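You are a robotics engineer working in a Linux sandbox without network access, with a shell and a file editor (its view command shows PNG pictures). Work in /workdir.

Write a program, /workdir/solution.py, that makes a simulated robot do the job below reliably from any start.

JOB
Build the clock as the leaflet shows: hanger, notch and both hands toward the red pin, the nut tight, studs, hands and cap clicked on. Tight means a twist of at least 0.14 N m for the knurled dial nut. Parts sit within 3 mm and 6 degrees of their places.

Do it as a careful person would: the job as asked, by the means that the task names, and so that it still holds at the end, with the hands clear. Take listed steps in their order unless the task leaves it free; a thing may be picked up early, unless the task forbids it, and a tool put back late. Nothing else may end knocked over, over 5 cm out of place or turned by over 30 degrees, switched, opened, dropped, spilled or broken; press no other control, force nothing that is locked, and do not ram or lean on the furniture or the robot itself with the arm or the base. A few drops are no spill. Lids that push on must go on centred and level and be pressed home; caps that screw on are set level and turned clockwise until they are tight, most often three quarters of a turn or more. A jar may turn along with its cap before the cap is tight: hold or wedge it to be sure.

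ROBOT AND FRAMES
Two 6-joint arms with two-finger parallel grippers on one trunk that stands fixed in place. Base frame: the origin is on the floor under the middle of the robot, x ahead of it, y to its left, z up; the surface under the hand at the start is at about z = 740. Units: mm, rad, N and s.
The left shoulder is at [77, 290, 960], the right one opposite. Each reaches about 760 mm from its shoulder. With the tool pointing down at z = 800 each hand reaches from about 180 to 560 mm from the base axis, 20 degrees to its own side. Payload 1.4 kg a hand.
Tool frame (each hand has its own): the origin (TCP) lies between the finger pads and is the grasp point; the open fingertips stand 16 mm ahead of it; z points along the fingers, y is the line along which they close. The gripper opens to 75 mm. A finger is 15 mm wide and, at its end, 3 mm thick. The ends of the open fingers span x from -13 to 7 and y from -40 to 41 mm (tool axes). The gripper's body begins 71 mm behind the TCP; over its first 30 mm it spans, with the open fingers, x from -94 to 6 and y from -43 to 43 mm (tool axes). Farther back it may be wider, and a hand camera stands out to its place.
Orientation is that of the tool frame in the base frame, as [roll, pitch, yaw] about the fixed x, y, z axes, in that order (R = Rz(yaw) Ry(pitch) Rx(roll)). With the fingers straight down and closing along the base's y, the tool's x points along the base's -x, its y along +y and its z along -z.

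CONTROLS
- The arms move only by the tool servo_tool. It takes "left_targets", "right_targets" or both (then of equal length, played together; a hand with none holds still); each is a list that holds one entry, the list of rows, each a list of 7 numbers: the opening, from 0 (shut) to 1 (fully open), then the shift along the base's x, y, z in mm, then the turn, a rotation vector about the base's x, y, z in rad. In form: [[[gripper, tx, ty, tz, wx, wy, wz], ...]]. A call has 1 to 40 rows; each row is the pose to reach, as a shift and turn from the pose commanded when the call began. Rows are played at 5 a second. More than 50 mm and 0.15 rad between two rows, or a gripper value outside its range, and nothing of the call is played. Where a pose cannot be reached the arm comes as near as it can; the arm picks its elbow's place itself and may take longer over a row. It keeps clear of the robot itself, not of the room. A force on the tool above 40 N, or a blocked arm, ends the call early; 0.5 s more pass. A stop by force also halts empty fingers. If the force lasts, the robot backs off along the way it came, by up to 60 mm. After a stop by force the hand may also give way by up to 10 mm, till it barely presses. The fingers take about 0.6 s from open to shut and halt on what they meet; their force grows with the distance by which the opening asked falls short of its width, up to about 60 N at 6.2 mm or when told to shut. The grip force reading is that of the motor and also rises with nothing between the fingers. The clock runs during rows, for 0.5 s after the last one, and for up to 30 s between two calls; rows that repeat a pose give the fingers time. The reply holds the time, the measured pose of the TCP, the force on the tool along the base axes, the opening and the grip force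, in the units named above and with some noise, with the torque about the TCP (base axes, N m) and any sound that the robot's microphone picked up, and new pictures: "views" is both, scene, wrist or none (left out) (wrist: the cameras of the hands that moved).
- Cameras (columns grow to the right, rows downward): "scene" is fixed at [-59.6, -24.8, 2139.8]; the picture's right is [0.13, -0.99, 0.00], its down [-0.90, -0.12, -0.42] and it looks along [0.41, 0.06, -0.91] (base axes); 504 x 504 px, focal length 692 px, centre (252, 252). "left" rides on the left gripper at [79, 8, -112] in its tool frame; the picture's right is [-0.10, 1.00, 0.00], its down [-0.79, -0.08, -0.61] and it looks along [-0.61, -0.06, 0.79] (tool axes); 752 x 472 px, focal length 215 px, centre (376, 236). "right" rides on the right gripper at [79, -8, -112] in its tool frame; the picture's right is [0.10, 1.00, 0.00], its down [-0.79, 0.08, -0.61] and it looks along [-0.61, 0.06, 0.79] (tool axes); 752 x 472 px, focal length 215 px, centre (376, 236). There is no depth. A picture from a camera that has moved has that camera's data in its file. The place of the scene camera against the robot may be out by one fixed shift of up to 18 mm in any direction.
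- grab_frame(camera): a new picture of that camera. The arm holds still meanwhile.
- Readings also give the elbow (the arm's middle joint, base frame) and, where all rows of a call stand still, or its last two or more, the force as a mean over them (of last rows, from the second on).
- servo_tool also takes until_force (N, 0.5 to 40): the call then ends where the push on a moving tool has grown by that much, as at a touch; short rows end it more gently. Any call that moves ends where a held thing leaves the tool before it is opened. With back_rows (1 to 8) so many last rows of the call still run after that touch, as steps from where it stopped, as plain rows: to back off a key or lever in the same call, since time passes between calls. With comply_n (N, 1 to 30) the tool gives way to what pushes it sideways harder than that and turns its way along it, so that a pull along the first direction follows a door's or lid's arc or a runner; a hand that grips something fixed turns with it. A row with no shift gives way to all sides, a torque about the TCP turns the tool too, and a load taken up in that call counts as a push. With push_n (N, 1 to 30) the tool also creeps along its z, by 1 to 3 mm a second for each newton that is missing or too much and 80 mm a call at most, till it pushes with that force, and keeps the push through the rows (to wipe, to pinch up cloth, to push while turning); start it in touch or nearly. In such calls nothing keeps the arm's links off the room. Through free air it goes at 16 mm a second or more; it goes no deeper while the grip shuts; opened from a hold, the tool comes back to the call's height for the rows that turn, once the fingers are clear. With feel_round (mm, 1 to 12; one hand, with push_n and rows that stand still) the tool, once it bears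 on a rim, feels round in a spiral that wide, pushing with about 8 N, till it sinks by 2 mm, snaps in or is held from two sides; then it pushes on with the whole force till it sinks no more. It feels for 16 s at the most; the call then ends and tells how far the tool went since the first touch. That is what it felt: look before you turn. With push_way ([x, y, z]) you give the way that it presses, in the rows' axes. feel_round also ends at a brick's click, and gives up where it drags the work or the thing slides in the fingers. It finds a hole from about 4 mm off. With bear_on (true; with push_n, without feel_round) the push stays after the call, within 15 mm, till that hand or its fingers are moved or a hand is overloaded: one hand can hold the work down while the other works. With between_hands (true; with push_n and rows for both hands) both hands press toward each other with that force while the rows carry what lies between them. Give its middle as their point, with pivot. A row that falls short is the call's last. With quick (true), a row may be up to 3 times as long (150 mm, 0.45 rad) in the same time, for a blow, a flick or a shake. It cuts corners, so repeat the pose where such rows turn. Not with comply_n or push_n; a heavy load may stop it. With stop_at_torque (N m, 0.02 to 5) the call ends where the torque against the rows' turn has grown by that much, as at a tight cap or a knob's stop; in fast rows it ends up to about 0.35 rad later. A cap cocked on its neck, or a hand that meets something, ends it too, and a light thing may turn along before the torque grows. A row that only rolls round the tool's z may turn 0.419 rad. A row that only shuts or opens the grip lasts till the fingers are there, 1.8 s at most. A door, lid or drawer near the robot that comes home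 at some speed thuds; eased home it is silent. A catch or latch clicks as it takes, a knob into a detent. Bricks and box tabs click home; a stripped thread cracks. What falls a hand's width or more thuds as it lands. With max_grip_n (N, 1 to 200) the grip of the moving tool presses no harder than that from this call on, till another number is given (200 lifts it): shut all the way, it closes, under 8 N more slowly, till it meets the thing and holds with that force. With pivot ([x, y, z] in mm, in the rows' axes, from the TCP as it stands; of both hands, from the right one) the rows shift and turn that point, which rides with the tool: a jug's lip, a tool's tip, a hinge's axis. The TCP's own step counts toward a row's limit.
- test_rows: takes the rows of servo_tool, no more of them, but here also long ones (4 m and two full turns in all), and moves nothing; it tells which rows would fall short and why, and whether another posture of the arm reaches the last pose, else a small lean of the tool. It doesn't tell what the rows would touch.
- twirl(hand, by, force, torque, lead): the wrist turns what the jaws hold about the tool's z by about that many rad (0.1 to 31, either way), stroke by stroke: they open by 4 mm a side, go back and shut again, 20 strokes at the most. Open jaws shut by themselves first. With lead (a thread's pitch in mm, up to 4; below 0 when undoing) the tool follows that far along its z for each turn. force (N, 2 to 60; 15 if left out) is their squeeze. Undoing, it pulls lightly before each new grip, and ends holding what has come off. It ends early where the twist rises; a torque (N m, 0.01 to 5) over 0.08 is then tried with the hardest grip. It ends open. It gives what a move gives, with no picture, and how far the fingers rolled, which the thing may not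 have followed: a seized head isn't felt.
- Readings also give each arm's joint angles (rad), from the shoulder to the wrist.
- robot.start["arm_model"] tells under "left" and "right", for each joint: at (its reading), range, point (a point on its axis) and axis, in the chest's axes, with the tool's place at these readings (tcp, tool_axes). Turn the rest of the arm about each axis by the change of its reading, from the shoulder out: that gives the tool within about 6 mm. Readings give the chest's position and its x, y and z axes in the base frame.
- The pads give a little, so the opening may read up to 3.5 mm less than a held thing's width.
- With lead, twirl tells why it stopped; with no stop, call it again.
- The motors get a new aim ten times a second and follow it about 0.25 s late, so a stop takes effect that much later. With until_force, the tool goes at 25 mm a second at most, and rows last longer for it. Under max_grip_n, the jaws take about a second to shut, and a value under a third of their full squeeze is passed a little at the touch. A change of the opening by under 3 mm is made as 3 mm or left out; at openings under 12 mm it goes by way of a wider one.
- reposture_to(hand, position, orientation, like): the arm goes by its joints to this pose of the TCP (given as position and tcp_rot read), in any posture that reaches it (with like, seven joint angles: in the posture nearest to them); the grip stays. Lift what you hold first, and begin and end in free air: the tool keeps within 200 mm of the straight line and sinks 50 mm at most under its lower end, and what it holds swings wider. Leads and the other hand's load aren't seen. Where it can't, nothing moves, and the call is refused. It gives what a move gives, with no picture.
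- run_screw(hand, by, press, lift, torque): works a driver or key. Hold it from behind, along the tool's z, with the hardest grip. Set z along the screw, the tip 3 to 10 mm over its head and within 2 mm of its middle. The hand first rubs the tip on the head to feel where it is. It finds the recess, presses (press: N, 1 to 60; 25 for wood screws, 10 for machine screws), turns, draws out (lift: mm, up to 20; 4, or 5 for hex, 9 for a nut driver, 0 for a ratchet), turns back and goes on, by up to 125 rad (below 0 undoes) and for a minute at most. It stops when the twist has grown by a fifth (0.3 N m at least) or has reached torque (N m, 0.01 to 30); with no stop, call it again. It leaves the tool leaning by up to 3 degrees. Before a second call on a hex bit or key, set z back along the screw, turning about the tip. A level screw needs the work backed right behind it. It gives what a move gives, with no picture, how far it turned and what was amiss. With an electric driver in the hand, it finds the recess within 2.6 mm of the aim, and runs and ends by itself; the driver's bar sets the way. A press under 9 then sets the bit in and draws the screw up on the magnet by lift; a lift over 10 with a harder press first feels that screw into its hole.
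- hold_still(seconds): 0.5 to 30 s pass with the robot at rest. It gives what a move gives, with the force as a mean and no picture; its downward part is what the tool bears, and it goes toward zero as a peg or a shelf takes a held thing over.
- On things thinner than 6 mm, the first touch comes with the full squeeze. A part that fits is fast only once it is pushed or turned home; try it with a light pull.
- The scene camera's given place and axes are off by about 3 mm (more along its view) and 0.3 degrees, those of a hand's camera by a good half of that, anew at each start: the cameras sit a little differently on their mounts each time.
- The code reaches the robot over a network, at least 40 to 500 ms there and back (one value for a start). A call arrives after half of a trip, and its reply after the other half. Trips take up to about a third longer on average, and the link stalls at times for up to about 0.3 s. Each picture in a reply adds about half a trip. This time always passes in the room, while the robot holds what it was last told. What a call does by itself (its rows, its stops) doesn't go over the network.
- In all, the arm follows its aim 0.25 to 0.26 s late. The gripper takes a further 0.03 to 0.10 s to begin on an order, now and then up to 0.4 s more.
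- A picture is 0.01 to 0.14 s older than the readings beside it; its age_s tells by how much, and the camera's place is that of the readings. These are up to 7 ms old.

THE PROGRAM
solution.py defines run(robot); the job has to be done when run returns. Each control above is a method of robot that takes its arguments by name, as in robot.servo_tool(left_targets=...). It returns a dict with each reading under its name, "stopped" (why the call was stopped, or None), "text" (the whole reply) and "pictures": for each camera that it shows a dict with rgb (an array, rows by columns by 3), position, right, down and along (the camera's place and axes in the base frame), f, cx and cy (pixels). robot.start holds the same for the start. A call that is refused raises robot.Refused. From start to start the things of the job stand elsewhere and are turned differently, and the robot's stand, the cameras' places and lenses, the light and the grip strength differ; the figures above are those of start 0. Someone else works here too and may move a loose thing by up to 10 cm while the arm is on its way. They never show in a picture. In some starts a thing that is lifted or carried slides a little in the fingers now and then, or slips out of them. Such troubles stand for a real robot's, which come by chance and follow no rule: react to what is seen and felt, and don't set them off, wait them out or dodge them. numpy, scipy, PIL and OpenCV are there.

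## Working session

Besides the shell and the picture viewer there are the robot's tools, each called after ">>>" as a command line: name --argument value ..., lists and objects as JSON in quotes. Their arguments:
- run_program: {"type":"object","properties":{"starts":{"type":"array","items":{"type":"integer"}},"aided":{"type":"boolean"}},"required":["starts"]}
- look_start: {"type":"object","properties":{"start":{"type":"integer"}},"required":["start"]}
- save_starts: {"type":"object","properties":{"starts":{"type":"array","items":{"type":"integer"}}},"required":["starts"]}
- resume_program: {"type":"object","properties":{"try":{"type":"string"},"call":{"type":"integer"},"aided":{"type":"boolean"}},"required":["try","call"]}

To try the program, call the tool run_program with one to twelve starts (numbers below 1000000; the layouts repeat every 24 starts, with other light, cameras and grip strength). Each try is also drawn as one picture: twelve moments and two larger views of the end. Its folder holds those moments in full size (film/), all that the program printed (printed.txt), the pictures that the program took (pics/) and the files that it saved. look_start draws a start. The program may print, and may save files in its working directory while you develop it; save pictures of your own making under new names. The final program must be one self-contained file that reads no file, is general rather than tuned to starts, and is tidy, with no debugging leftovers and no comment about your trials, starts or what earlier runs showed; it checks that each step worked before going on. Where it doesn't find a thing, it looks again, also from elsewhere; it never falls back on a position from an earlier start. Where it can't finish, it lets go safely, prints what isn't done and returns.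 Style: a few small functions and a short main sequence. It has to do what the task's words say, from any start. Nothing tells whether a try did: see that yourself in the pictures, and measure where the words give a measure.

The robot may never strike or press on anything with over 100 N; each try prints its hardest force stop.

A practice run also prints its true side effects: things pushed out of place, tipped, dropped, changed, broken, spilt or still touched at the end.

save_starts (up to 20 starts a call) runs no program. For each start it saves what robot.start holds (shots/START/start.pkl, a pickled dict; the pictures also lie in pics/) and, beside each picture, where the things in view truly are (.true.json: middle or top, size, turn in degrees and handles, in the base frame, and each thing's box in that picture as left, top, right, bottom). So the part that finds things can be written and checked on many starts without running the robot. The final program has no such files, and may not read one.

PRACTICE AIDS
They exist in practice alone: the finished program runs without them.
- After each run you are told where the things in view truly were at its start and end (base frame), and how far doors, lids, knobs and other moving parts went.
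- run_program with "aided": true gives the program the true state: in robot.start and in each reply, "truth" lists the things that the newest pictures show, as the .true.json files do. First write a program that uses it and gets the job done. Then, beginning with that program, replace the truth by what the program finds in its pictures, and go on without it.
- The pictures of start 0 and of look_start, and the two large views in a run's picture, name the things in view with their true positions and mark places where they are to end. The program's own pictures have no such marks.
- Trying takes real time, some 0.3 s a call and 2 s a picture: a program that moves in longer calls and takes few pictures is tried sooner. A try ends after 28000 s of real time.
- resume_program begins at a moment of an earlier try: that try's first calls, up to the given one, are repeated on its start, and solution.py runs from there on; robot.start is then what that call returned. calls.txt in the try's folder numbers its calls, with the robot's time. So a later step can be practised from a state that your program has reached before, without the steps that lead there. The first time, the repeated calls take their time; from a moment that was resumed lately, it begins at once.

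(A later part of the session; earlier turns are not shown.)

```bash
cd /workdir; cat src/g_bench.py src/h_handling.py
```

```text
# ------------------------------------------------------------------- the bench

PARTS = ("movement", "minute hand", "hour hand", "rubber washer", "nut", "brass washer", "cap") + ("stud",) * 4
CUP_TOP = TABLE + 52

# Poses to look from: bearing, distance from the arm's root, height, heading off the bearing, tilt
# and roll. They are given for the left arm and mirrored for the right one.
PARK = (50, 300, 970, 0, 0, 0)
LOOKS = ((45, 330, 960, 0, 5, 0), (35, 300, 890, 10, -10, -20), (30, 450, 920, -10, 20, 30), (20, 320, 940, -25, 30, -10),
         (0, 485, 900, 15, 13, -15), (-5, 540, 890, -10, 42, 50), (-10, 400, 875, 50, 30, -5),
         (-10, 300, 875, 0, -12, -50), (-20, 460, 965, 0, 22, 10), (-30, 455, 880, 75, 5, 15),
         (-35, 520, 875, -70, 30, 15), (-38, 520, 875, 0, 18, -15), (-45, 400, 875, 25, 40, -45),
         (-55, 340, 890, 15, 0, 55), (-58, 440, 960, -15, 15, 0))


def outlook(arm, look):
    bearing, distance, height, heading, tilt, roll = look
    spot = place(arm.root @ about(Z, arm.side * bearing) @ frame(distance * X))
    return frame((*spot[:2], height)) @ attitude(arm.side * (bearing + heading), tilt, arm.side * roll)


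class Bench:
    """The arms and what they know of the things before them."""

    def __init__(self, robot):
        self.robot, self.arms = robot, [Arm(robot, "left"), Arm(robot, "right")]
        self.jig, self.dial, self.cup, self.rack, self.rail = (
            Thing(name) for name in ("jig", "dial", "cup", "rack", "rail"))
        self.loose, self.built = [Thing(name) for name in PARTS], []
        self.leaflet = np.zeros(MAP_SIZE, bool)

    def things(self, *but):
        every = [self.jig, self.dial, self.cup, self.rack, self.rail] + self.loose + self.built
        return [thing for thing in every if thing.pose is not None and thing not in but]

    def tops(self, things):
        return np.maximum(relief(things + [TRUNK]), np.float32(np.where(self.leaflet, 2000, TABLE - 4)))

    def other(self, arm):
        return self.arms[arm is self.arms[0]]

    def park(self, arm):
        if not arm.parked:
            arm.rise()
            arm.hold = np.eye(4)
            arm.travel(outlook(arm, PARK))
            arm.rise()
            arm.parked = True

    def picture(self, arm):
        return View(arm, self.robot.grab_frame(camera=arm.name)["pictures"][arm.name])

    def look(self, arm):
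        return self.picture(arm).blank_gripper()

    def picture_from(self, arm, tool, gap):
        self.park(self.other(arm))
        arm.rise()
        arm.hold, arm.gap = np.eye(4), gap
        arm.travel(tool)
        return self.picture(arm)

    def survey(self):
        """Looks the table over with both hands, calibrates the arms and finds the things."""
        views = []
        for arm in self.arms:
            View(arm, self.robot.start["pictures"][arm.name])
            own = [self.picture_from(arm, outlook(arm, look), 30 if k % 5 == 2 else 75)
                   for k, look in enumerate(LOOKS)]
            calibrate_mount(arm, own)
            views += [view.blank_gripper() for view in own]
        calibrate_roughly(self.arms, views)
        for _ in range(2):
            for thing in self.things():
                thing.pose = None
            for thing in [self.jig, self.dial, self.rack, self.rail] + self.loose:
                if self.find(thing, views, .35) and thing is self.jig:
                    self.leaflet = leaflet_map(views, self.jig)
            calibrate_finely(self.arms, views, self.things())
        for thing in (self.jig, self.dial):
            if thing.pose is None:
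                self.search(thing)
        self.cup.pose = raised(self.dial.pose, TABLE - CUP_TOP)
        for part in self.loose:
            part.last_seen = place(self.cup.pose)

    def find(self, thing, views, least):
        others = [other for other in self.things(thing, self.dial)
                  if (thing.name, other.name) not in (("stud", "nut"), ("dial", "cup"))]
        rest = CUP_TOP if thing is self.dial else TABLE
        return find(thing, views, self.leaflet | footprint(others), rest, least)

    def search(self, thing):
        """Looks for a thing from one place after another, beginning where it was last."""
        tour = [(arm, outlook(arm, look)) for arm in self.arms for look in LOOKS]
        tour.sort(key=lambda stop: norm(place(stop[1] @ frame(60 * Z))[:2] - thing.last_seen[:2]))
        views = []
        for arm, tool in tour:
            views.append(self.picture_from(arm, tool, 60).blank_gripper())
            if self.find(thing, views, max(.62 - .03 * len(views), .35)):
                return
        raise Trouble(f"the {thing.name} can't be found")

    def is_still_there(self, thing, view):
        """Sets a loose thing's pose anew from a close view; tells whether it is as it was."""
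        before, spot = thing.pose, thing.pose[:3, 3] * (1, 1, 0) + TABLE * Z
        match, pose = locate(thing, [view], spot, [(frame(-spot) @ before)[None]] + stances(thing), 4)
        thing.last_seen = spot
        if match < .4:
            self.find(thing, [view], .55)
            return False
        thing.pose = pose
        return norm(thing.corners() - thing.corners(before), axis=1).max() < 4


# -------------------------------------------------------------------- handling

NIMBLE = np.array([.1, .3, .3, 1, 1, .2])       # how well each joint does for small steps
RUB = 1.3 * np.array([(0, 0), (1, 0), (0, 1), (-1, 0), (0, -1), (1, 0), (0, 0)])


class Moved(Trouble):
    """A thing isn't as it was when its move was planned."""


def pick(bench, arm, thing, grasp):
    """Takes a part off the table, after a last look at it."""
    width, height, squeeze = GRIPS[thing.name]
    bench.park(bench.other(arm))
    arm.rise()
    arm.hold, arm.gap = inv(grasp), width + ROOM
    arm.travel(raised(thing.pose, 30))
    if not bench.is_still_there(thing, bench.look(arm)):
        raise Moved(f"the {thing.name} has moved")
    arm.move(*arm.posture(raised(thing.pose, np.array([20, 10]))), step=8, rest=0)
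    flat = height < 5
    arm.sink(raised(thing.pose, -4 * flat), 1 + 3 * flat, give=3)
    if arm.held[2, 3] > thing.pose[2, 3] + 4.5:
        raise Trouble(f"the fingers don't get down to the {thing.name}")
    arm.press(1.5 * flat, arm.q)
    arm.set_gap(0, squeeze)
    if not -5.5 < arm.opening - width < 6:
        arm.set_gap(width + ROOM)
        raise Trouble(f"the fingers missed the {thing.name}")
    arm.hold = inv(arm.tool) @ thing.pose
    arm.hold = frame(-place(arm.hold @ frame(height * Z)) * Y) @ arm.hold
    arm.load, arm.taken = thing, (arm.held, arm.hold, arm.opening)


def bring(arm, pose):
    """Carries the load to a pose and makes sure that it is still there."""
    arm.travel(pose)
    if arm.opening < arm.taken[2] / 2:
        raise Trouble(f"the {arm.load.name} has slipped out")


def let_go(arm, pose):
    """Opens the fingers on the load, which stays in that pose."""
    arm.set_gap(GRIPS[arm.load.name][0] + ROOM)
    arm.load.pose, arm.load = pose, None


def let_go_of_dial(arm, pose, gap):
    """Opens the fingers that far and draws them off the dial's rim."""
    arm.set_gap(gap)
    arm.load.pose, arm.load, arm.droop = pose, None, np.zeros(6)
    tool = arm.tool if gap < 20 else pose @ inv(arm.hold)
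    arm.move(*arm.solve(tool @ frame(np.outer((0, -15, -32), Z)))[0], step=6)


def put_down(arm, pose):
    bring(arm, raised(pose, 14))
    arm.sink(raised(pose, -4), 3, give=3)
    arm.press(0, arm.q)
    if arm.load.name == "dial":
        return let_go_of_dial(arm, pose, 33)
    let_go(arm, frame((place(arm.held) - place(pose)) * (1, 1, 0)) @ pose)


def recover(bench):
    """Puts back what the arms hold, notes what they have lost, and raises them."""
    for arm in bench.arms:
        if arm.load is not None and arm.opening < arm.taken[2] / 2:
            arm.load.last_seen, arm.load.pose, arm.load = place(arm.held), None, None
            arm.droop = np.zeros(6)
        arm.rise()
    for arm in bench.arms:
        if arm.load is not None:
            bench.park(bench.other(arm))
            pose, arm.hold, _ = arm.taken
            put_down(arm, pose)
            arm.rise()


def set_aside(bench, thing, tops_later):
    """Moves a part, or else a neighbour that is in its way, to a free spot; tells if it could."""
    around = sorted((norm(place(other.pose) - place(thing.pose)), k)
                    for k, other in enumerate(bench.loose) if other.pose is not None)
    for part in [bench.loose[k] for distance, k in around if distance < 50]:
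        tops = bench.tops(bench.things(part))
        move = move_aside(bench.arms, part, tops, np.maximum(tops, tops_later))
        if move:
            arm, grasp, spot, _ = move
            pick(bench, arm, part, grasp)
            put_down(arm, spot)
            return True
    return False


def fetch(bench, thing, seats, toll=None):
    """Takes a part so that it can go to one of its seats; gives the arm and that seat."""
    for _ in range(12):
        if thing.pose is None:
            bench.search(thing)
        tops = bench.tops(bench.things(thing))
        move = next_move(bench.arms, thing, seats, tops, toll)
        try:
            if move:
                arm, grasp, target, is_seat = move
                pick(bench, arm, thing, grasp)
                if is_seat:
                    return arm, target
                put_down(arm, target)
            elif not set_aside(bench, thing, tops):
                break
        except Moved:
            continue
    raise Trouble(f"there is no way to take the {thing.name}")


def as_seen(thing, view):
    """A fixed thing's pose as one view has it, which goes best with that posture of the arm."""
    seen = Thing(thing.name, thing.pose)
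    return seen.pose if fit(seen, [view], (3, 3, 1, 0, 0, .02)) > .3 else thing.pose


def line_up(bench, arm, base, seat, entry):
    """Brings the load over its seat on a base; sees how it sits in the fingers, and gives the
    seat as it is seen from there."""
    bring(arm, raised(seat, entry + 14))
    view, load = bench.look(arm), Thing(arm.load.name, arm.held)
    if fit(load, [view], (2, 2, 2, 0, 0, .1)) > .35:
        ray, slid = place(load.pose) - place(view.camera), place(load.pose) - place(arm.held)
        arm.hold = inv(arm.tool) @ frame(-.85 * ray * (ray @ slid) / (ray @ ray)) @ load.pose
    view.labels[view.cover(load.pieces, load.pose, 5)] = UNSEEN
    return as_seen(base, view) @ inv(base.pose) @ seat


def landings(arm, seat, entry, capture):
    """Lowers the load onto its seat time after time, each time where the hole most likely is,
    and rubs it round there; yields the height at which it is held up."""
    offsets = np.moveaxis(np.indices((41, 41)), 0, -1) / 4 - 5
    chance = np.exp(-norm(offsets, axis=-1) ** 2 / 6)
    slopes = jacobian(arm.posture(seat), place(arm.hold))
    steer = (np.linalg.pinv(slopes * NIMBLE[:, None]) * NIMBLE)[:2]
    wanted, shift, level, way = np.zeros(2), np.zeros(2), entry, []
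    for count in range(24):
        way.append(arm.posture(raised(seat, level + 5)) + shift @ steer)
        level = arm.sink(seat, max(level - 5.5, -3), 4.5, (shift + RUB * (count > 0)) @ steer, way)
        landed = (place(arm.held) - place(seat))[:2]
        yield level
        way = [arm.posture(raised(seat, level + 7)) + shift @ steer]
        chance *= 1 - .8 * np.exp(-(norm(offsets - landed, axis=-1) / capture) ** 4)
        best = offsets.reshape(-1, 2)[cv2.GaussianBlur(chance, (0, 0), 2.5).argmax()]
        shift, wanted = np.clip(shift + best - wanted + (wanted - landed) / 2, -6, 6), best
    raise Trouble(f"the {arm.load.name} doesn't find its seat")


def slide_on(arm, seat, entry, deep):
    """Threads the load on the shaft till it is no more than deep above its seat."""
    next(level for level in landings(arm, seat, entry, 1) if level < deep)


def snap_on(arm, seat, entry, capture):
    """Finds the load's hole or pin and pushes it home, till it is heard to snap."""
    deep = 4
    for level in landings(arm, raised(seat, -4), entry + 4, capture):
        if level - 4 < deep:
            q, aim, snapped = arm.q, arm.aim, "snap" in arm.heard
            for force in (20, 26):
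                if not snapped:
                    arm.press(force, q)
                    snapped = "snap" in arm.heard
            arm.glide(q if snapped else aim, step=10)
            if snapped:
                return
            deep = level - 4 - 1.3
```

```bash
cd /workdir; cat src/i_steps.py; cat w/dev.py; cat w/cfg.py; cat w/ed.py; cat w/l.sh
```

```text
# ------------------------------------------------------------------- the steps

SHAFT_TOP = TABLE + 88.5
# The height of each part's underside over the dial's, and how near it must come to go on.
SEATS = {"hour hand": (19, 1), "minute hand": (27, .8), "cap": (35.5, 1)}
TRIES = 4
TIGHT = .3                              # N m as the motors read it, their friction included


def part_named(bench, name):
    """A loose part of that kind; one that has been found, if there is one."""
    return min((part for part in bench.loose if part.name == name), key=lambda part: part.pose is None)


def build_in(bench, arm, base, seat):
    """Lets go of the load and looks whether it is on its seat."""
    part = arm.load
    let_go(arm, seat)
    arm.move(*arm.posture(raised(arm.held, np.array([10, 20, 30]))), step=8, rest=3)
    view = bench.look(arm)
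    seat_seen = as_seen(base, view) @ inv(base.pose) @ seat
    heights = np.arange(SHAFT_TOP - seat[2, 3])
    likely = agreement(part, [view], raised(seat_seen, heights)) - heights / 200
    seen = Thing(part.name, raised(seat_seen, heights[likely.argmax()]))
    match = fit(seen, [view], (.7, .7, 3, 0, 0, .1))
    print("   built_in", part.name, match, place(inv(seat_seen) @ seen.pose), yaw_of(inv(seat_seen) @ seen.pose))
    if match < .2 or seen.pose[2, 3] > seat_seen[2, 3] + 3:
        part.pose, part.last_seen = None if match < .2 else seat @ inv(seat_seen) @ seen.pose, place(seat)
        raise Trouble(f"the {part.name} isn't on its seat")
    bench.loose.remove(part)
    bench.built.append(part)


def clear_round_jig(bench):
    """Moves the parts that lie on others, or couldn't be taken once the dial is on the jig."""
    later = Thing("dial", raised(bench.jig.pose, 49))
    for part in [part for part in bench.loose if part.pose is not None]:
        tops = bench.tops(bench.things(part, bench.dial) + [later])
        for _ in range(3):
            if (part.corners()[:, 2].min() < TABLE + 4 and move_aside(bench.arms, part, tops, tops)
                    or not set_aside(bench, part, tops)):
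                break
            tops = bench.tops(bench.things(part, bench.dial) + [later])


def seat_movement(bench):
    """Sets the movement into its pocket, one corner first."""
    arm, seat = fetch(bench, part_named(bench, "movement"), raised(bench.jig.pose, 30)[None])
    seat_seen = line_up(bench, arm, bench.jig, seat, 12)
    corner = np.sign(place(inv(seat) @ arm.root)) * (1, 1, 0)
    way = ((-2.5, 14, 7), (-2.5, 0, 7), (3.5, 0, 7), (3.5, -1, 3), (3.5, -4, 0), (0, -4, 0))
    for twist in (0, 1.2, -1.2, 2.4, -2.4):
        for shift, height, lean in way:
            pose = (seat_seen @ about(Z, twist) @ frame((28 + shift) * corner + height * Z)
                    @ about(np.cross(Z, corner) / norm(corner), lean) @ frame(-28 * corner))
            arm.move(arm.posture(pose), step=2.5)
        print("   movement", place(inv(seat_seen) @ arm.held))
        if arm.held[2, 3] < seat_seen[2, 3] + 2.5:
            return build_in(bench, arm, bench.jig, seat)
        arm.move(arm.posture(raised(seat_seen, 20)), step=6)
    raise Trouble("the movement doesn't go into its pocket")


def put_on_shaft(bench, name, base, height, above, deep):
    """Threads a washer or the nut on the shaft, and lets it go a little above its seat."""
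    arm, goal = fetch(bench, part_named(bench, name), raised(base.pose, height + above) @ TURNS)
    entry = SHAFT_TOP - goal[2, 3]
    slide_on(arm, line_up(bench, arm, base, goal, entry), entry, deep)
    build_in(bench, arm, base, raised(goal, -above))


def dial_grasp(bench, seat):
    """The arm and the tool's pose that take the dial's rim from above, and the level hold after."""
    heading, pitch, roll = box(np.arange(0, 360, 3), (12, 17, 22, 27), (90, -90)).T
    level, pitched = attitude(heading, 90, roll), attitude(heading, 90 - pitch, roll)
    rims = 3 * Z - 69 * level[:, :3, 2]
    holds = inv(aimed(rims, level, 16 * Z))
    grasps = aimed(rims - 9 * np.outer(np.tan(np.radians(pitch)), Z), pitched, 16 * Z)
    goals = seat @ about(np.cross(Z, level[:, :3, 2]), 2.5)
    tools = np.array([bench.dial.pose @ grasps, goals @ inv(holds)])
    maps = [bench.tops(bench.things(bench.dial, bench.cup, *but)) for but in ([], [bench.jig] + bench.built)]
    near = np.max([sunk(carry(poses, hand_points(20)), widened(tops, 12))
                   for poses, tops in zip(tools, maps)], 0)
    tools = np.r_[tools, tools @ frame(-32 * Z)]
    ease = [np.minimum(arm.solve(tools)[1].min(0), 60) - 10 * np.maximum(near + 10, 0) - pitch / 3
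            for arm in bench.arms]
    arm, best = np.unravel_index(np.argmax(ease), np.shape(ease))
    return bench.arms[arm], grasps[best], holds[best]


def take_dial(bench, arm, grasp, hold):
    """Takes the dial by its rim; it tips into the plane of the fingers as it leaves the cup."""
    dial = bench.dial
    view = bench.picture_from(arm, dial.pose @ grasp @ frame(-38 * Z), 33).blank_gripper()
    match = fit(dial, [view], (3, 3, 1, 0, 0, .02))
    print("   dial", match, place(dial.pose))
    if match < .3:
        dial.pose, dial.last_seen = None, place(dial.pose)
        raise Moved("the dial has moved")
    tool = dial.pose @ grasp
    arm.move(*arm.posture(tool @ frame(np.outer((-25, -10, 0), Z))), step=6)
    arm.set_gap(0, 15)
    if not 3 < arm.opening < 20:
        arm.set_gap(33)
        arm.move(arm.posture(tool @ frame(-38 * Z)), step=6)
        raise Trouble("the fingers missed the dial")
    arm.move(*arm.posture(raised(tool, np.array([15, 40, 70, 120]))), step=6)
    arm.set_gap(0)
    arm.load, arm.taken, arm.hold = dial, (dial.pose, inv(grasp), 5.5), hold


def mount_dial(bench):
    """One arm carries the dial to the shaft while the other one watches."""
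    dial, seat = bench.dial, raised(bench.jig.pose, 49)
    if dial.pose is None:
        bench.search(dial)
    arm, grasp, hold = dial_grasp(bench, raised(seat, 9))
    watcher = bench.other(arm)
    posts = frame(place(seat) + (-60, 130 * watcher.side, 165)) @ attitude(-15 * watcher.side, (20, 30, 40))
    post = posts[np.argmax(np.minimum(watcher.solve(posts)[1], 15))]
    view = bench.picture_from(watcher, post, 10).blank_gripper()
    seat = frame(place(as_seen(bench.built[0], view)) + 19 * Z) @ about(Z, yaw_of(as_seen(bench.jig, view)))
    goal = raised(seat, 9) @ about(np.cross(Z, hold[2, :3]), 2.5)
    entry = SHAFT_TOP - goal[2, 3]
    take_dial(bench, arm, grasp, hold)
    bring(arm, raised(goal, entry + 45))
    watcher.travel(post)
    for height in (25, 12):
        seen = Thing("dial", arm.held)
        match = fit(seen, [bench.look(watcher)], (10, 10, 10, .1, .1, .1), (12, 8, 5, 3, 2))
        print("   dial in hand", match, place(inv(arm.held) @ seen.pose), np.degrees(turn_of(inv(arm.held) @ seen.pose)),
              "off", place(inv(goal) @ seen.pose), np.degrees(turn_of(inv(goal) @ seen.pose)))
        if match < .35:
            raise Trouble("the dial isn't seen in the hand")
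        arm.hold = inv(arm.tool) @ seen.pose
        for above in (height + 5, height):
            arm.droop = arm.aim - arm.lead - arm.q + arm.slack
            arm.move(arm.posture(raised(goal, entry + above)), step=4)
    slide_on(arm, goal, entry, 6)
    let_go_of_dial(arm, raised(bench.jig.pose, 49), 14)
    seen = Thing("dial", seat)
    match = fit(seen, [bench.look(watcher)], ANY_WAY)
    off = inv(seat) @ seen.pose
    print("   dial on", match, place(off), np.degrees(turn_of(off)))
    if match < .35 or norm(place(off)) > 3 or lean_of(off) > 2 or abs(yaw_of(off)) > 4:
        raise Trouble("the dial isn't on its seat")


def nut_strokes(bench):
    """The arm and the tool's poses for the best clockwise stroke round the nut."""
    nut, tops, best = bench.built[-1], bench.tops(bench.things(bench.built[-1])), (0,)
    for arm, tilt in itertools.product(bench.arms, range(15, 50, 5)):
        headings = heading_of(place(nut.pose) - place(arm.root)) + np.arange(80, -81, -5)
        tools = aimed(place(bench.dial.pose) + 15.5 * Z, attitude(headings, tilt), fingertip(tilt))
        spare = arm.solve(tools)[1] * (effort(arm, tools, GRIPS["nut"][0], tops) < np.inf)
        stretch = max(np.split(np.arange(len(tools)), np.flatnonzero(spare < 15)), key=len)[1:]
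        merit = np.minimum(spare[stretch], 35).sum()
        if merit > best[0]:
            best = merit, arm, tools[stretch]
    if best[0] < 100:
        raise Trouble("there is no way to turn the nut")
    return best[1:]


def tighten_nut(bench):
    """Turns the nut stroke by stroke, till the wrist feels it tight."""
    arm, tools = nut_strokes(bench)
    width = GRIPS["nut"][0]
    view = bench.picture_from(arm, raised(tools[len(tools) // 2], 40), width + ROOM).blank_gripper()
    tools = frame(place(as_seen(bench.dial, view)) - place(bench.dial.pose)) @ tools
    arm.travel(raised(tools[0], 30))
    arm.move(*arm.posture(raised(tools[0], np.array([20, 10, 0]))), step=5)
    for _ in range(10 * 72 // len(tools)):
        arm.set_gap(0)
        if abs(arm.opening - width) > 4:
            arm.set_gap(width + ROOM)
            raise Trouble("the fingers missed the nut")
        twists = []
        for first in range(1, len(tools), 4):
            arm.move(*arm.posture(raised(tools[first:first + 4], -2)), step=11)
            twists.append(arm.reply[arm.name + "_torque"][2])
            if twists[-1] > TIGHT:
                break
        print("   twists", twists)
        arm.set_gap(width + ROOM)
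        if twists[-1] > TIGHT:
            return
        arm.move(*arm.posture(tools[::-1]), step=11)
    raise Trouble("the nut doesn't get tight")


def holdings(bench, arm, hole):
    """Poses of a tool that holds the dial down against a push at a hole, and their efforts."""
    spots = box(*[np.arange(-45, 46, 22.5)] * 2, (11,))
    spots = spots[(norm(spots[:, :2], axis=1) > 40) & (spots @ hole < norm(hole))]
    heading, tilt = box(np.arange(-90, 91, 15), np.arange(10, 51, 10)).T
    tools = aimed(carry(bench.dial.pose, spots)[:, None], attitude(heading, tilt), fingertip(tilt))
    tools = tools.reshape(-1, 4, 4)
    cost = effort(arm, tools, 0, bench.tops(bench.things()))
    return tools[cost < 6], cost[cost < 6] / 2


def hold_dial(arm, tool):
    arm.hold, arm.gap = frame(16 * Z), 0
    spot = tool @ arm.hold
    arm.travel(raised(spot, 8))
    arm.sink(raised(spot, -14), 6, give=3)
    arm.press(10, arm.q)


def put_in_stud(bench, hole):
    """One hand pushes a stud into a hole, while the other keeps the clock from tipping."""
    helps = {arm: holdings(bench, bench.other(arm), hole) for arm in bench.arms}

    def costs(arm, tools):
        return crowding(arm, tools, helps[arm][0]) + helps[arm][1]

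    arm, seat = fetch(bench, part_named(bench, "stud"), bench.dial.pose @ frame(hole + Z) @ TURNS,
                      lambda arm, tools: costs(arm, tools).min(1, initial=np.inf))
    seat_seen = line_up(bench, arm, bench.dial, seat, 5)
    working = raised(seat @ inv(arm.hold), np.array([0, 20]))
    hold_dial(bench.other(arm), helps[arm][0][costs(arm, working).clip(0, 99).sum(0).argmin()])
    snap_on(arm, seat_seen, 5, 1.3)
    bench.park(bench.other(arm))
    build_in(bench, arm, bench.dial, seat)


def click_on(bench, name):
    """Pushes a hand or the cap home on the shaft."""
    height, capture = SEATS[name]
    seats = raised(bench.dial.pose, height) @ (TURNS if name == "cap" else TURNS[:1])
    arm, seat = fetch(bench, part_named(bench, name), seats)
    entry = SHAFT_TOP - seat[2, 3]
    snap_on(arm, line_up(bench, arm, bench.dial, seat, entry), entry, capture)
    build_in(bench, arm, bench.dial, seat)


STEPS = [
    ("finding the parts", Bench.survey),
    ("making room", clear_round_jig),
    ("the movement", seat_movement),
    ("the rubber washer", lambda bench: put_on_shaft(bench, "rubber washer", bench.jig, 46, 4, 20)),
    ("the dial", mount_dial),
    ("the brass washer", lambda bench: put_on_shaft(bench, "brass washer", bench.dial, 6, 4, 11)),
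    ("the nut", lambda bench: put_on_shaft(bench, "nut", bench.dial, 13.5, -2, 4.5)),
    ("tightening the nut", tighten_nut),
    *[(f"stud {k + 1}", lambda bench, hole=hole: put_in_stud(bench, hole)) for k, hole in enumerate(STUD_HOLES)],
    *[(f"the {name}", lambda bench, name=name: click_on(bench, name)) for name in SEATS],
]


def attempt(bench, step):
    """Does a step, and does it again if it goes wrong; tells whether it was done."""
    for _ in range(TRIES):
        try:
            recover(bench)
            step(bench)
            return True
        except (Trouble, bench.robot.Refused) as trouble:
            print(trouble)
    return False


def run(robot):
    bench = Bench(robot)
    to_do = list(STEPS)
    while to_do and attempt(bench, to_do[0][1]):
        to_do.pop(0)
    for arm in bench.arms:
        attempt(bench, lambda bench: bench.park(arm))
    print("Not done: " + ", ".join(name for name, _ in to_do) if to_do else "The clock is built.")
# development wrapper: logs, checkpoints, resume
import os;os.environ['OPENBLAS_NUM_THREADS']='1';os.environ['OMP_NUM_THREADS']='1'
import sys,pickle,json,glob,time,types,traceback,builtins
M=types.ModuleType('clk');sys.modules['clk']=M
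for f in sorted(glob.glob('/workdir/src/*.py')):exec(compile(open(f).read(),f,'exec'),M.__dict__)
import numpy as np,cv2
from numpy.linalg import inv,norm
np.set_printoptions(precision=1,suppress=True,linewidth=200)
CFG={};exec(open('/workdir/w/cfg.py').read(),CFG)
LOG=[];M.TRIES=CFG.get('tries',M.TRIES)
def log(*a):
    open('log.txt','a').write(' '.join(('%.2f'%x if isinstance(x,float) else str(x)) for x in a)+'\n')
def say(*a):
    log('##',*a)
    if not str(a[0]).startswith('  '):builtins.print(*a)
M.print=say
class Rob:
    def __init__(s,r):s.r=r;s.start=r.start;s.Refused=r.Refused;s.n=0;s.t=0;s.truth=[];s.pics=0
    def __getattr__(s,k):
        f=getattr(s.r,k)
        def g(**kw):
            t0=time.time();o=f(**kw);s.n+=1;open('times.txt','a').write('%d %s %.1f %.1f\n'%(s.n,k,o.get('time',s.t)-s.t,time.time()-t0));s.t=o.get('time',s.t)
            if o.get('truth'):s.truth=o['truth']
            if k=='grab_frame':s.pics+=1
            if o.get('stopped') or o.get('heard') or 'out of reach' in o['text']:log('   !!',s.n,o.get('stopped'),o.get('heard'),' '.join(l for l in o['text'].split('\n') if 'reach' in l)[:400] if 'out of reach' in o['text'] else '',*([o['left_joint angles'],o['right_joint angles']] if 'out of reach' in o['text'] else []))
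            return o
        return g
R=None
def tru(name,near=None):
    c=[t for t in R.truth if (name in t['name'] and not(name=='dial' and ('nut' in t['name'] or 'washer' in t['name'] or 'stud' in t['name'])))]
    if near is not None:c.sort(key=lambda t:norm(np.array(t['centre'][:2])-near[:2]))
    return 'TRUE %s yaw %s tilt %s'%(c[0]['centre'],c[0].get('yaw'),c[0].get('tilt')) if c else ''
def desc(T):return '%s h%.0f t%.0f r%.0f'%(M.place(T),M.wrapped(M.heading_of(T[:3,1])-90),np.degrees(np.arcsin(-T[2,0])),np.degrees(np.arcsin(T[2,1])))
def wrap(owner,name,pre=None,post=None):
    f=getattr(owner,name)
    def g(*a,**k):
        if pre:pre(*a,**k)
        o=f(*a,**k)
        if post:post(o,*a,**k)
        return o
    setattr(owner,name,g)
wrap(M,'pick',lambda b,a,t,g:log(R.n,'pick',a.name,t.name,M.place(t.pose),'lean %.0f'%M.lean_of(t.pose),desc(t.pose@g)),lambda o,b,a,t,g:log(R.n,'  picked, opening',a.opening,'tool off',M.place(a.tool)-M.place(t.pose@g)))
wrap(M,'put_down',lambda a,p:log(R.n,'put_down',a.name,M.place(p),'lean %.0f'%M.lean_of(p),desc(p@inv(a.hold))))
wrap(M.Bench,'search',lambda b,t:log(R.n,'search',t.name,t.last_seen),lambda o,b,t:log(R.n,'  found',M.place(t.pose),tru(t.name,M.place(t.pose))))
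def still(o,b,t,v):log(R.n,'  still',o,None if t.pose is None else M.place(t.pose),'yaw',None if t.pose is None else M.yaw_of(t.pose),tru(t.name,t.last_seen))
wrap(M.Bench,'is_still_there',None,still)
H={}
wrap(M,'line_up',lambda b,a,base,s,e:(H.update(h=a.hold),log(R.n,'line_up',a.name,desc(s@inv(a.hold)),'spare %.0f'%a.solve(s@inv(a.hold))[1])),lambda o,b,a,base,s,e:log(R.n,'  hold change',a.held[:3,:3]@M.place(inv(H['h'])@a.hold),'%.1f deg'%M.yaw_of(inv(H['h'])@a.hold),'seat change',M.place(o)-M.place(s),'held',M.place(a.held),tru(a.load.name,M.place(s))))
wrap(M.Arm,'sink',None,lambda o,a,p,*r,**k:log(R.n,'    sink',a.name[0],M.place(a.held)-M.place(p),'F',a.reply[a.name+'_force']))
wrap(M.Arm,'press',None,lambda o,a,f,q:log(R.n,'    press',a.name[0],f,M.place(a.held),'F',a.reply[a.name+'_force'],a.heard))
wrap(M,'build_in',lambda b,a,base,s:H.update(n=a.load.name),lambda o,b,a,base,s:log(R.n,'  built',M.place(s),tru(H['n'],M.place(s))))
wrap(M.Arm,'set_gap',None,lambda o,a,g,*r:CFG.get('gaps') and log(R.n,'    gap',g,a.opening,desc(a.tool)))
FITS=[]
def fitlog(o,t,views,*a,**k):
    if len(views)==1 and CFG.get('draw',1) and H.get('on'):
        v=views[0];FITS.append((R.n,t.name,t.pose,t.pieces,o,v))
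wrap(M,'fit',None,fitlog)
def flush():
    seen={}
    for n,name,pose,pieces,o,v in FITS:
        seen.setdefault(n,dict(rgb=cv2.imencode('.jpg',v.rgb,[1,97])[1],camera=v.camera,tool=v.tool,q=v.q,gap=v.gap,arm=v.arm.name,f=v.focus,mid=v.middle,fits=[]))['fits'].append((name,pose,o))
    for n,d in seen.items():pickle.dump(d,open(f'v{n}.pkl','wb'))
    FITS.clear()
def save(b,k):
    b.robot=None
    for a in b.arms:a.robot=None;a.reply={x:y for x,y in a.reply.items() if x!='pictures'}
    pickle.dump((b,k,R.n),open(f'ck{k}.pkl','wb'))
    b.robot=R
    for a in b.arms:a.robot=R
def run(robot):
    global R
    R=Rob(robot);t0=time.time()
    if CFG.get('resume'):
        b,k,R.n=pickle.load(open('/workdir/runs/'+CFG['resume'],'rb'));b.robot=R
        for a in b.arms:a.robot=R
    else:b,k=M.Bench(R),0
    try:
        while k<min(len(M.STEPS),CFG.get('until',99)):
            H['on']=k>0
            log('=====',k,M.STEPS[k][0],'call',R.n,'time',R.t,'real %.0f'%(time.time()-t0))
            ok=M.attempt(b,M.STEPS[k][1]);flush()
            if not ok:break
            if k==0:
                for t in b.things():log('   ',t.name,M.place(t.pose),'yaw %.1f lean %.0f'%(M.yaw_of(t.pose),M.lean_of(t.pose)))
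                log('    missing',[t.name for t in b.loose+[b.rack,b.rail] if t.pose is None])
            k+=1;save(b,k)
        if CFG.get('extra'):CFG['extra'](M,b,R,log)
        for a in b.arms:M.attempt(b,lambda b:b.park(a))
    except Exception:
        flush();say(traceback.format_exc()[-900:])
    say('END at step',k,'of',len(M.STEPS),'calls',R.n,'time',R.t,'real %.0f'%(time.time()-t0))
until=0;resume='051_start0/ck7.pkl';tries=1
def extra(M,b,R,log):
    import numpy as np
    from numpy.linalg import norm,inv
    Z=M.Z;a=b.arms[1]
    for spot,h,t,out,F,holds in(((42,-10),30,40,0,22,(1,3,6)),((42,-10),30,40,0,15,(3,6,12)),((42,-10),30,40,.3,24,(2,4,8))):
        b.park(b.other(a));a.rise()
        T=M.aimed(M.place(b.dial.pose)+(*spot,13),M.attitude(h,t),M.fingertip(t))
        a.hold,a.gap=M.frame(16*Z),0;s=T@a.hold;a.travel(M.raised(s,8));a.sink(M.raised(s,-14),6,give=3);q=a.q
        u=M.place(T)-M.place(a.root);u[2]=0;u/=norm(u)
        try:
            for n in holds:
                aim=q+M.jacobian(q,M.place(a.hold))@(out*u-Z)*F/1000/M.STIFFNESS
                a.play(list(np.linspace(q,aim,6)[1:])+[aim]*n+list(np.linspace(aim,q,6)[1:])+[q])
                log(F,out,n,'ok',M.place(a.held),(aim-q)*100,a.reply['time'])
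        except M.Trouble as e:log(F,out,n,e,M.place(a.held),a.reply[a.name+'_force'],a.reply['time'])
        a.rise()
def sub(f,a,b):
    f='/workdir/src/'+[x for x in __import__('os').listdir('/workdir/src') if x.startswith(f)][0] if len(f)==1 else f
    s=open(f).read();assert s.count(a)==1,(f,a,s.count(a));open(f,'w').write(s.replace(a,b))
def fn(f,name,new):
    """replace a top-level def (or method if new is indented)"""
    import re
    f='/workdir/src/'+[x for x in __import__('os').listdir('/workdir/src') if x.startswith(f)][0]
    s=open(f).read();ind=re.match(r' *',new).group() if new else ''
    m=re.search(r'^%sdef %s\(.*?(?=^\n*%s\S|\Z)'%(ind,name,' {0,%d}'%len(ind)),s,re.S|re.M);assert m,name
    open(f,'w').write(s[:m.start()]+new+s[m.end():])
#!/bin/bash
# show log of newest run(s): l.sh [pattern]
d=$(ls -d /workdir/runs/${1:-*}* | tail -1); cut -c1-${2:-190} $d/log.txt; date
```

```bash
cd /workdir; cat src/c_things.py src/f_planning.py
```

```text
# ------------------------------------------------------------------ the things

def rounded(corners, cut):
    inward = np.sign(corners.mean(0) - corners) * cut
    return np.concatenate([corners + inward * (1 - axis) for axis in (X, Y, Z)])


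def blade(*widths):
    return np.array([(x, side * width / 2, z) for x, width in widths
                     for side in (1, -1) for z in (0, 1.5)])


# Convex pieces with their colours. The origin is under a thing's axis; x points to the red pin.
STUD_HOLES = 66.2 * np.array([X, Y, -X, -Y])
SHAPES = {
    "jig": [("wood", rounded(box((-60, 100), (-60, 60), (0, 30)), .8)),
            ("red", disc(7.5, 30, 57.2, 88.7))]
    + [("wood", disc(14, 30, 48.7, x, y)) for x in (-48.2, 48.2) for y in (-48.2, 48.2)],
    "dial": [("teal", disc(180, 0, 6)), ("red", box((78, 82), (-7, 7), (6, 6))),
             ("white", disc(20.5, 6, 6))] + [("white", disc(18.4, 6, 6, *h[:2])) for h in STUD_HOLES],
    "movement": [("black", rounded(box((-28, 28), (-28, 28), (0, 16)), 2)),
                 ("white", np.r_[box((15.5,), (-10, 10), (16, 16.6)), disc(20, 16, 16.6, 40.4)]),
                 ("brass", disc(8, 16, 36)), (None, disc(5, 36, 58.5))],
    "rubber washer": [("red", disc(24, 0, 2.8))],
    "brass washer": [("brass", disc(21.8, 0, 1.6))],
    "nut": [("brass", disc(21, .6, 8.4))],
    "stud": [("grey", disc(13.8, 5, 14)), ("grey", disc(5, 0, 5))],
    "hour hand": [("black", disc(13.8, 0, 7.8)), ("black", blade((7, 5.5), (29, 10.5), (45, .5)))],
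    "minute hand": [("orange", disc(13.8, 0, 8)), ("orange", blade((7, 5.5), (44, 7.5), (71, .5)))],
    "cap": [("brass", np.r_[disc(13, 0, 8.4), disc(7, 11, 11)])],
    "rack": [("wood", box((-14, 14), (-95, 95), (0, 14)))],
    "rail": [("wood", box((-3.8, 3.8), (-49.5, 49.5), (0, 12.3)))],
    "cup": [(None, disc(92, 0, 52))],
    "mark": [],
}
ROUND = ("rubber washer", "brass washer", "nut", "stud", "cap")


class Thing:
    def __init__(self, name, pose=None, pieces=None):
        self.name, self.pose, self.pieces = name, pose, pieces or SHAPES[name]
        self.last_seen = np.array([450, 0, TABLE])

    @property
    def is_round(self):
        return self.name in ROUND and abs(self.pose[2, 2]) > .99

    def corners(self, pose=None):
        points = np.concatenate([corners for _, corners in self.pieces])
        return carry(self.pose if pose is None else pose, points)


# A finger's sections as (z, least x, most x, thickness).
FINGER = ((16.3, -4, 3.5, 2.4), (14.9, -5.5, 5.7, 2.6), (-3, -20.3, 6, 5.6), (-10, -29, 6.5, 8),
          (-30, -50, 6.5, 21), (-52, -94, 6.5, 27), (-68, -94, 6.5, 27))


def fingers(gap, sections):
    one = np.concatenate([box((low, high), (0, thick), (z,)) for z, low, high, thick in sections])
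    return [("black", (one + gap / 2 * Y) * (1, side, 1)) for side in (1, -1)]


def gripper(gap):
    body = [("black", box((-94, 5), (-44, 44), (-88, -64))), ("black", disc(62, -200, -88, -44))]
    return body + [piece for pair in zip(FINGER, FINGER[1:]) for piece in fingers(gap, pair)]


# -------------------------------------------------------------------- planning

# How a part is taken: its width there, the height of the fingertips' middle on it, the squeeze.
GRIPS = {
    "movement": (8, 24, 60), "rubber washer": (24, 4.3, 4), "brass washer": (21.8, 4.3, 15),
    "nut": (21, 6, 60), "stud": (13.8, 11.5, 60), "hour hand": (13.8, 6.2, 60),
    "minute hand": (13.8, 6.2, 60), "cap": (13, 7.5, 60),
}
ROOM = 11                               # by which the fingers open wider than a part
HEADINGS, TILTS = np.arange(0, 360, 10), np.arange(-30, 61, 5)
TURNS = about(Z, HEADINGS)
BALLS = np.array(                       # that fill a hand up to its wrist: centre and radius
    [(0, 0, 8, 10), (-10, 0, -12, 20), (35, 0, -105, 22), (79, 0, -112, 24)]
    + [(x, side * y, z, 27) for x, y, z in ((-28, 12, -38), (-20, 20, -72), (-68, 20, -72)) for side in (1, -1)]
    + [(-44, 0, -125, 36), (-44, 0, -180, 38)], float)
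TRUNK = Thing("trunk", np.eye(4), [(None, box((0, 165), (-400, 400), (0, 905)))])


def fingertip(tilt):
    """The middle of the fingertips' lower corner, in the tool's frame."""
    return np.multiply.outer(np.clip(tilt / 15, -1, 1), 3 * X) + 13.3 * Z


def square_grasps(thing):
    """Poses of the tool in a part's frame that close squarely across its axis, and their costs."""
    heading, tilt = box(HEADINGS, np.arange(-140, 220, 5) if thing.name == "stud" else TILTS).T
    over_blade = thing.name.endswith("hand") * (abs(np.sin(np.radians(heading))) > .4)
    return aimed(GRIPS[thing.name][1] * Z, attitude(heading, tilt), fingertip(tilt)), 2 * over_blade


def rough_grasps(thing):
    """The same for grasps that only do to bring a part, as it lies, out into the open."""
    width, height, _ = GRIPS[thing.name]
    heading, tilt, roll = box(HEADINGS, TILTS, np.arange(-40, 41, 10)).T
    turns, spot = attitude(heading, tilt, roll), place(thing.pose @ frame(height * Z))
    dip = abs(turns[:, 2, 1]) * (width + ROOM + 5) / 2
    lift = np.maximum(thing.corners()[:, 2].min() + dip + 4.3 - spot[2], 0)
    return inv(thing.pose) @ raised(aimed(spot, turns, fingertip(tilt)), lift), abs(roll) / 3


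def hand_points(width):
    """Points on the hand with its camera, and where its fingers pass as they close on a width."""
    depths, *section = np.array(FINGER[::-1]).T
    ball = box(*[(-1, -.4, .4, 1)] * 3)
    points = [box(np.linspace(-94, 6, 6), np.linspace(-44, 44, 5), (-64, -100)),
              box((-76, -12), (-32, 32), (-140, -200)),
              17 * ball / norm(ball, axis=1)[:, None] + (79, 0, -112)]
    for z in (16.3, 14.9, 11, 6, 0, -7, -15, -25, -37, -52):
        low, high, thick = (np.interp(z, depths, values) for values in section)
        across = np.linspace(width / 2, (width + ROOM) / 2 + thick, 3)
        points.append(box(np.linspace(low, high, 3 if z > -10 else 5), np.r_[across, -across], (z,)))
    return np.concatenate(points)


def sunk(points, tops):
    """How far each set of points reaches into what stands on a map."""
    cells = ((points[..., :2] - MAP_LOW) / CELL).round().astype(int).clip(0, np.subtract(MAP_SIZE, 1))
    return (tops[cells[..., 0], cells[..., 1]] - points[..., 2]).max(-1)


def effort(arm, tools, width, tops):
    """How awkward each pose of the tool is for an arm, infinite where it won't do."""
    q, spare = arm.solve(tools)
    spare = np.minimum(spare, arm.solve(raised(tools, 20))[1])
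    can = np.flatnonzero(spare > 2)
    points = hand_points(width)
    points[points[:, 0] > 60, 1] += 8 * arm.side
    points = carry(tools[can], points)
    tilt = np.degrees(np.arcsin(-tools[can, 2, 0]))
    cost = np.full(len(tools), np.inf)
    cost[can] = 20 / spare[can] + ((tilt - 25) / 25) ** 2 + (q[can, 4:] ** 2).sum(1) / 4
    for margin, penalty in ((2, np.inf), (4, 2), (6, 1), (10, .5)):
        cost[can[sunk(points, widened(tops, margin)) > -1]] += penalty
    return cost


def efforts(arms, thing, grasps, poses, tops, slant, toll=None):
    """The effort of holding a part in each pose, by each arm and grasp whose fingers then close
    along a line with no more than that slant. A toll for the tool's poses may come on top."""
    up = np.einsum("pi,gij->pgj", poses[:, 2, :3], grasps[:, :3, :3])
    which = np.nonzero((abs(up[..., 1]) < slant) & (up[..., 2] < -.49) & (up[..., 0] < .55))
    tools = poses[which[0]] @ grasps[which[1]]
    _, first, same = np.unique((tools.reshape(-1, 16) @ np.sqrt(np.arange(2, 18))).round(4),
                               return_index=True, return_inverse=True)
    table = np.full((len(poses), len(arms), len(grasps)), np.inf, np.float32)
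    for k, arm in enumerate(arms):
        cost = effort(arm, tools[first], GRIPS[thing.name][0], tops)
        if toll:
            cost[cost < np.inf] += toll(arm, tools[first][cost < np.inf])
        table[which[0], k, which[1]] = cost[same]
    return table


def crowding(arm, tools, others):
    """How much each pose of an arm's tool and each one of the other arm's get in each other's way."""
    mine, theirs = (carry(poses, BALLS[:, :3]) for poses in (tools, others))
    gap = np.min([(norm(mine[:, None, None, k] - theirs, axis=-1) - BALLS[:, 3]).min(-1) - radius
                  for k, radius in enumerate(BALLS[:, 3])], 0)
    crossed = arm.side * (mine[:, None, -1, 1] - theirs[:, -1, 1]) < 100
    return np.where(crossed | (gap < 20), np.inf, np.maximum(5 - gap / 10, 0) ** 2)


def free_poses(thing, lying, tops, count):
    """Poses in which a part, lying in one of these ways, fits on free spots before both arms."""
    room = cv2.distanceTransform(np.uint8(tops < TABLE), cv2.DIST_L2, 5) * CELL
    merit = np.minimum(room, 60) - norm(CELLS - (370, 0), axis=-1) / 6 - 100 * (room < 25)
    poses = []
    for _ in range(count):
        spot = CELLS[np.unravel_index(merit.argmax(), MAP_SIZE)]
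        merit[norm(CELLS - spot, axis=-1) < 70] = -np.inf
        poses += [frame((*spot, TABLE)) @ TURNS @ way for way in lying]
    poses = np.concatenate(poses)
    return poses[sunk(thing.corners(poses) * (1, 1, 0) + TABLE * Z, widened(tops, 12)) < 0]


def next_move(arms, thing, goals, tops, toll):
    """The first move of the easiest way to bring a part to one of the goals, if need be by way of
    free spots: (arm, grasp, where to, whether that is a goal), or None."""
    leans = (0, 50, 100, 180) if thing.name == "stud" else ()
    rests = free_poses(thing, [resting(thing, lean) for lean in leans] or [np.eye(4)], tops, 4)
    poses, (grasps, costs) = np.concatenate([goals, rests]), square_grasps(thing)
    now = efforts(arms, thing, grasps, thing.pose[None], tops, .08)
    then = np.concatenate([efforts(arms, thing, grasps, goals, tops, .08, toll),
                           efforts(arms, thing, grasps, rests, tops, .08)])
    left = np.r_[np.zeros(len(goals)), np.full(len(rests), np.inf)]
    for _ in range(3):
        onward = (then + left[:, None, None]).min(0) + costs
        left[len(goals):] = (then[len(goals):] + onward).min((1, 2)) + 4
    total = now + costs + then + left[:, None, None]
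    target, arm, grasp = np.unravel_index(total.argmin(), total.shape)
    if total.min() < np.inf:
        return arms[arm], grasps[grasp], poses[target], target < len(goals)


def move_aside(arms, thing, tops, tops_later):
    """The easiest move that brings a part, as it lies, to a free spot."""
    grasps, costs = rough_grasps(thing)
    now = efforts(arms, thing, grasps, thing.pose[None], tops, 1)[0] + costs
    best = np.argsort(now.min(0))[:30]
    lying = frame(-place(thing.pose) * (1, 1, 0) - thing.corners()[:, 2].min() * Z) @ thing.pose
    rests = free_poses(thing, [lying], tops_later, 3)
    total = now[:, best] + efforts(arms, thing, grasps[best], rests, np.maximum(tops, tops_later), 1)
    target, arm, grasp = np.unravel_index(total.argmin(), total.shape)
    if total.min() < np.inf:
        return arms[arm], grasps[best[grasp]], rests[target], False
```

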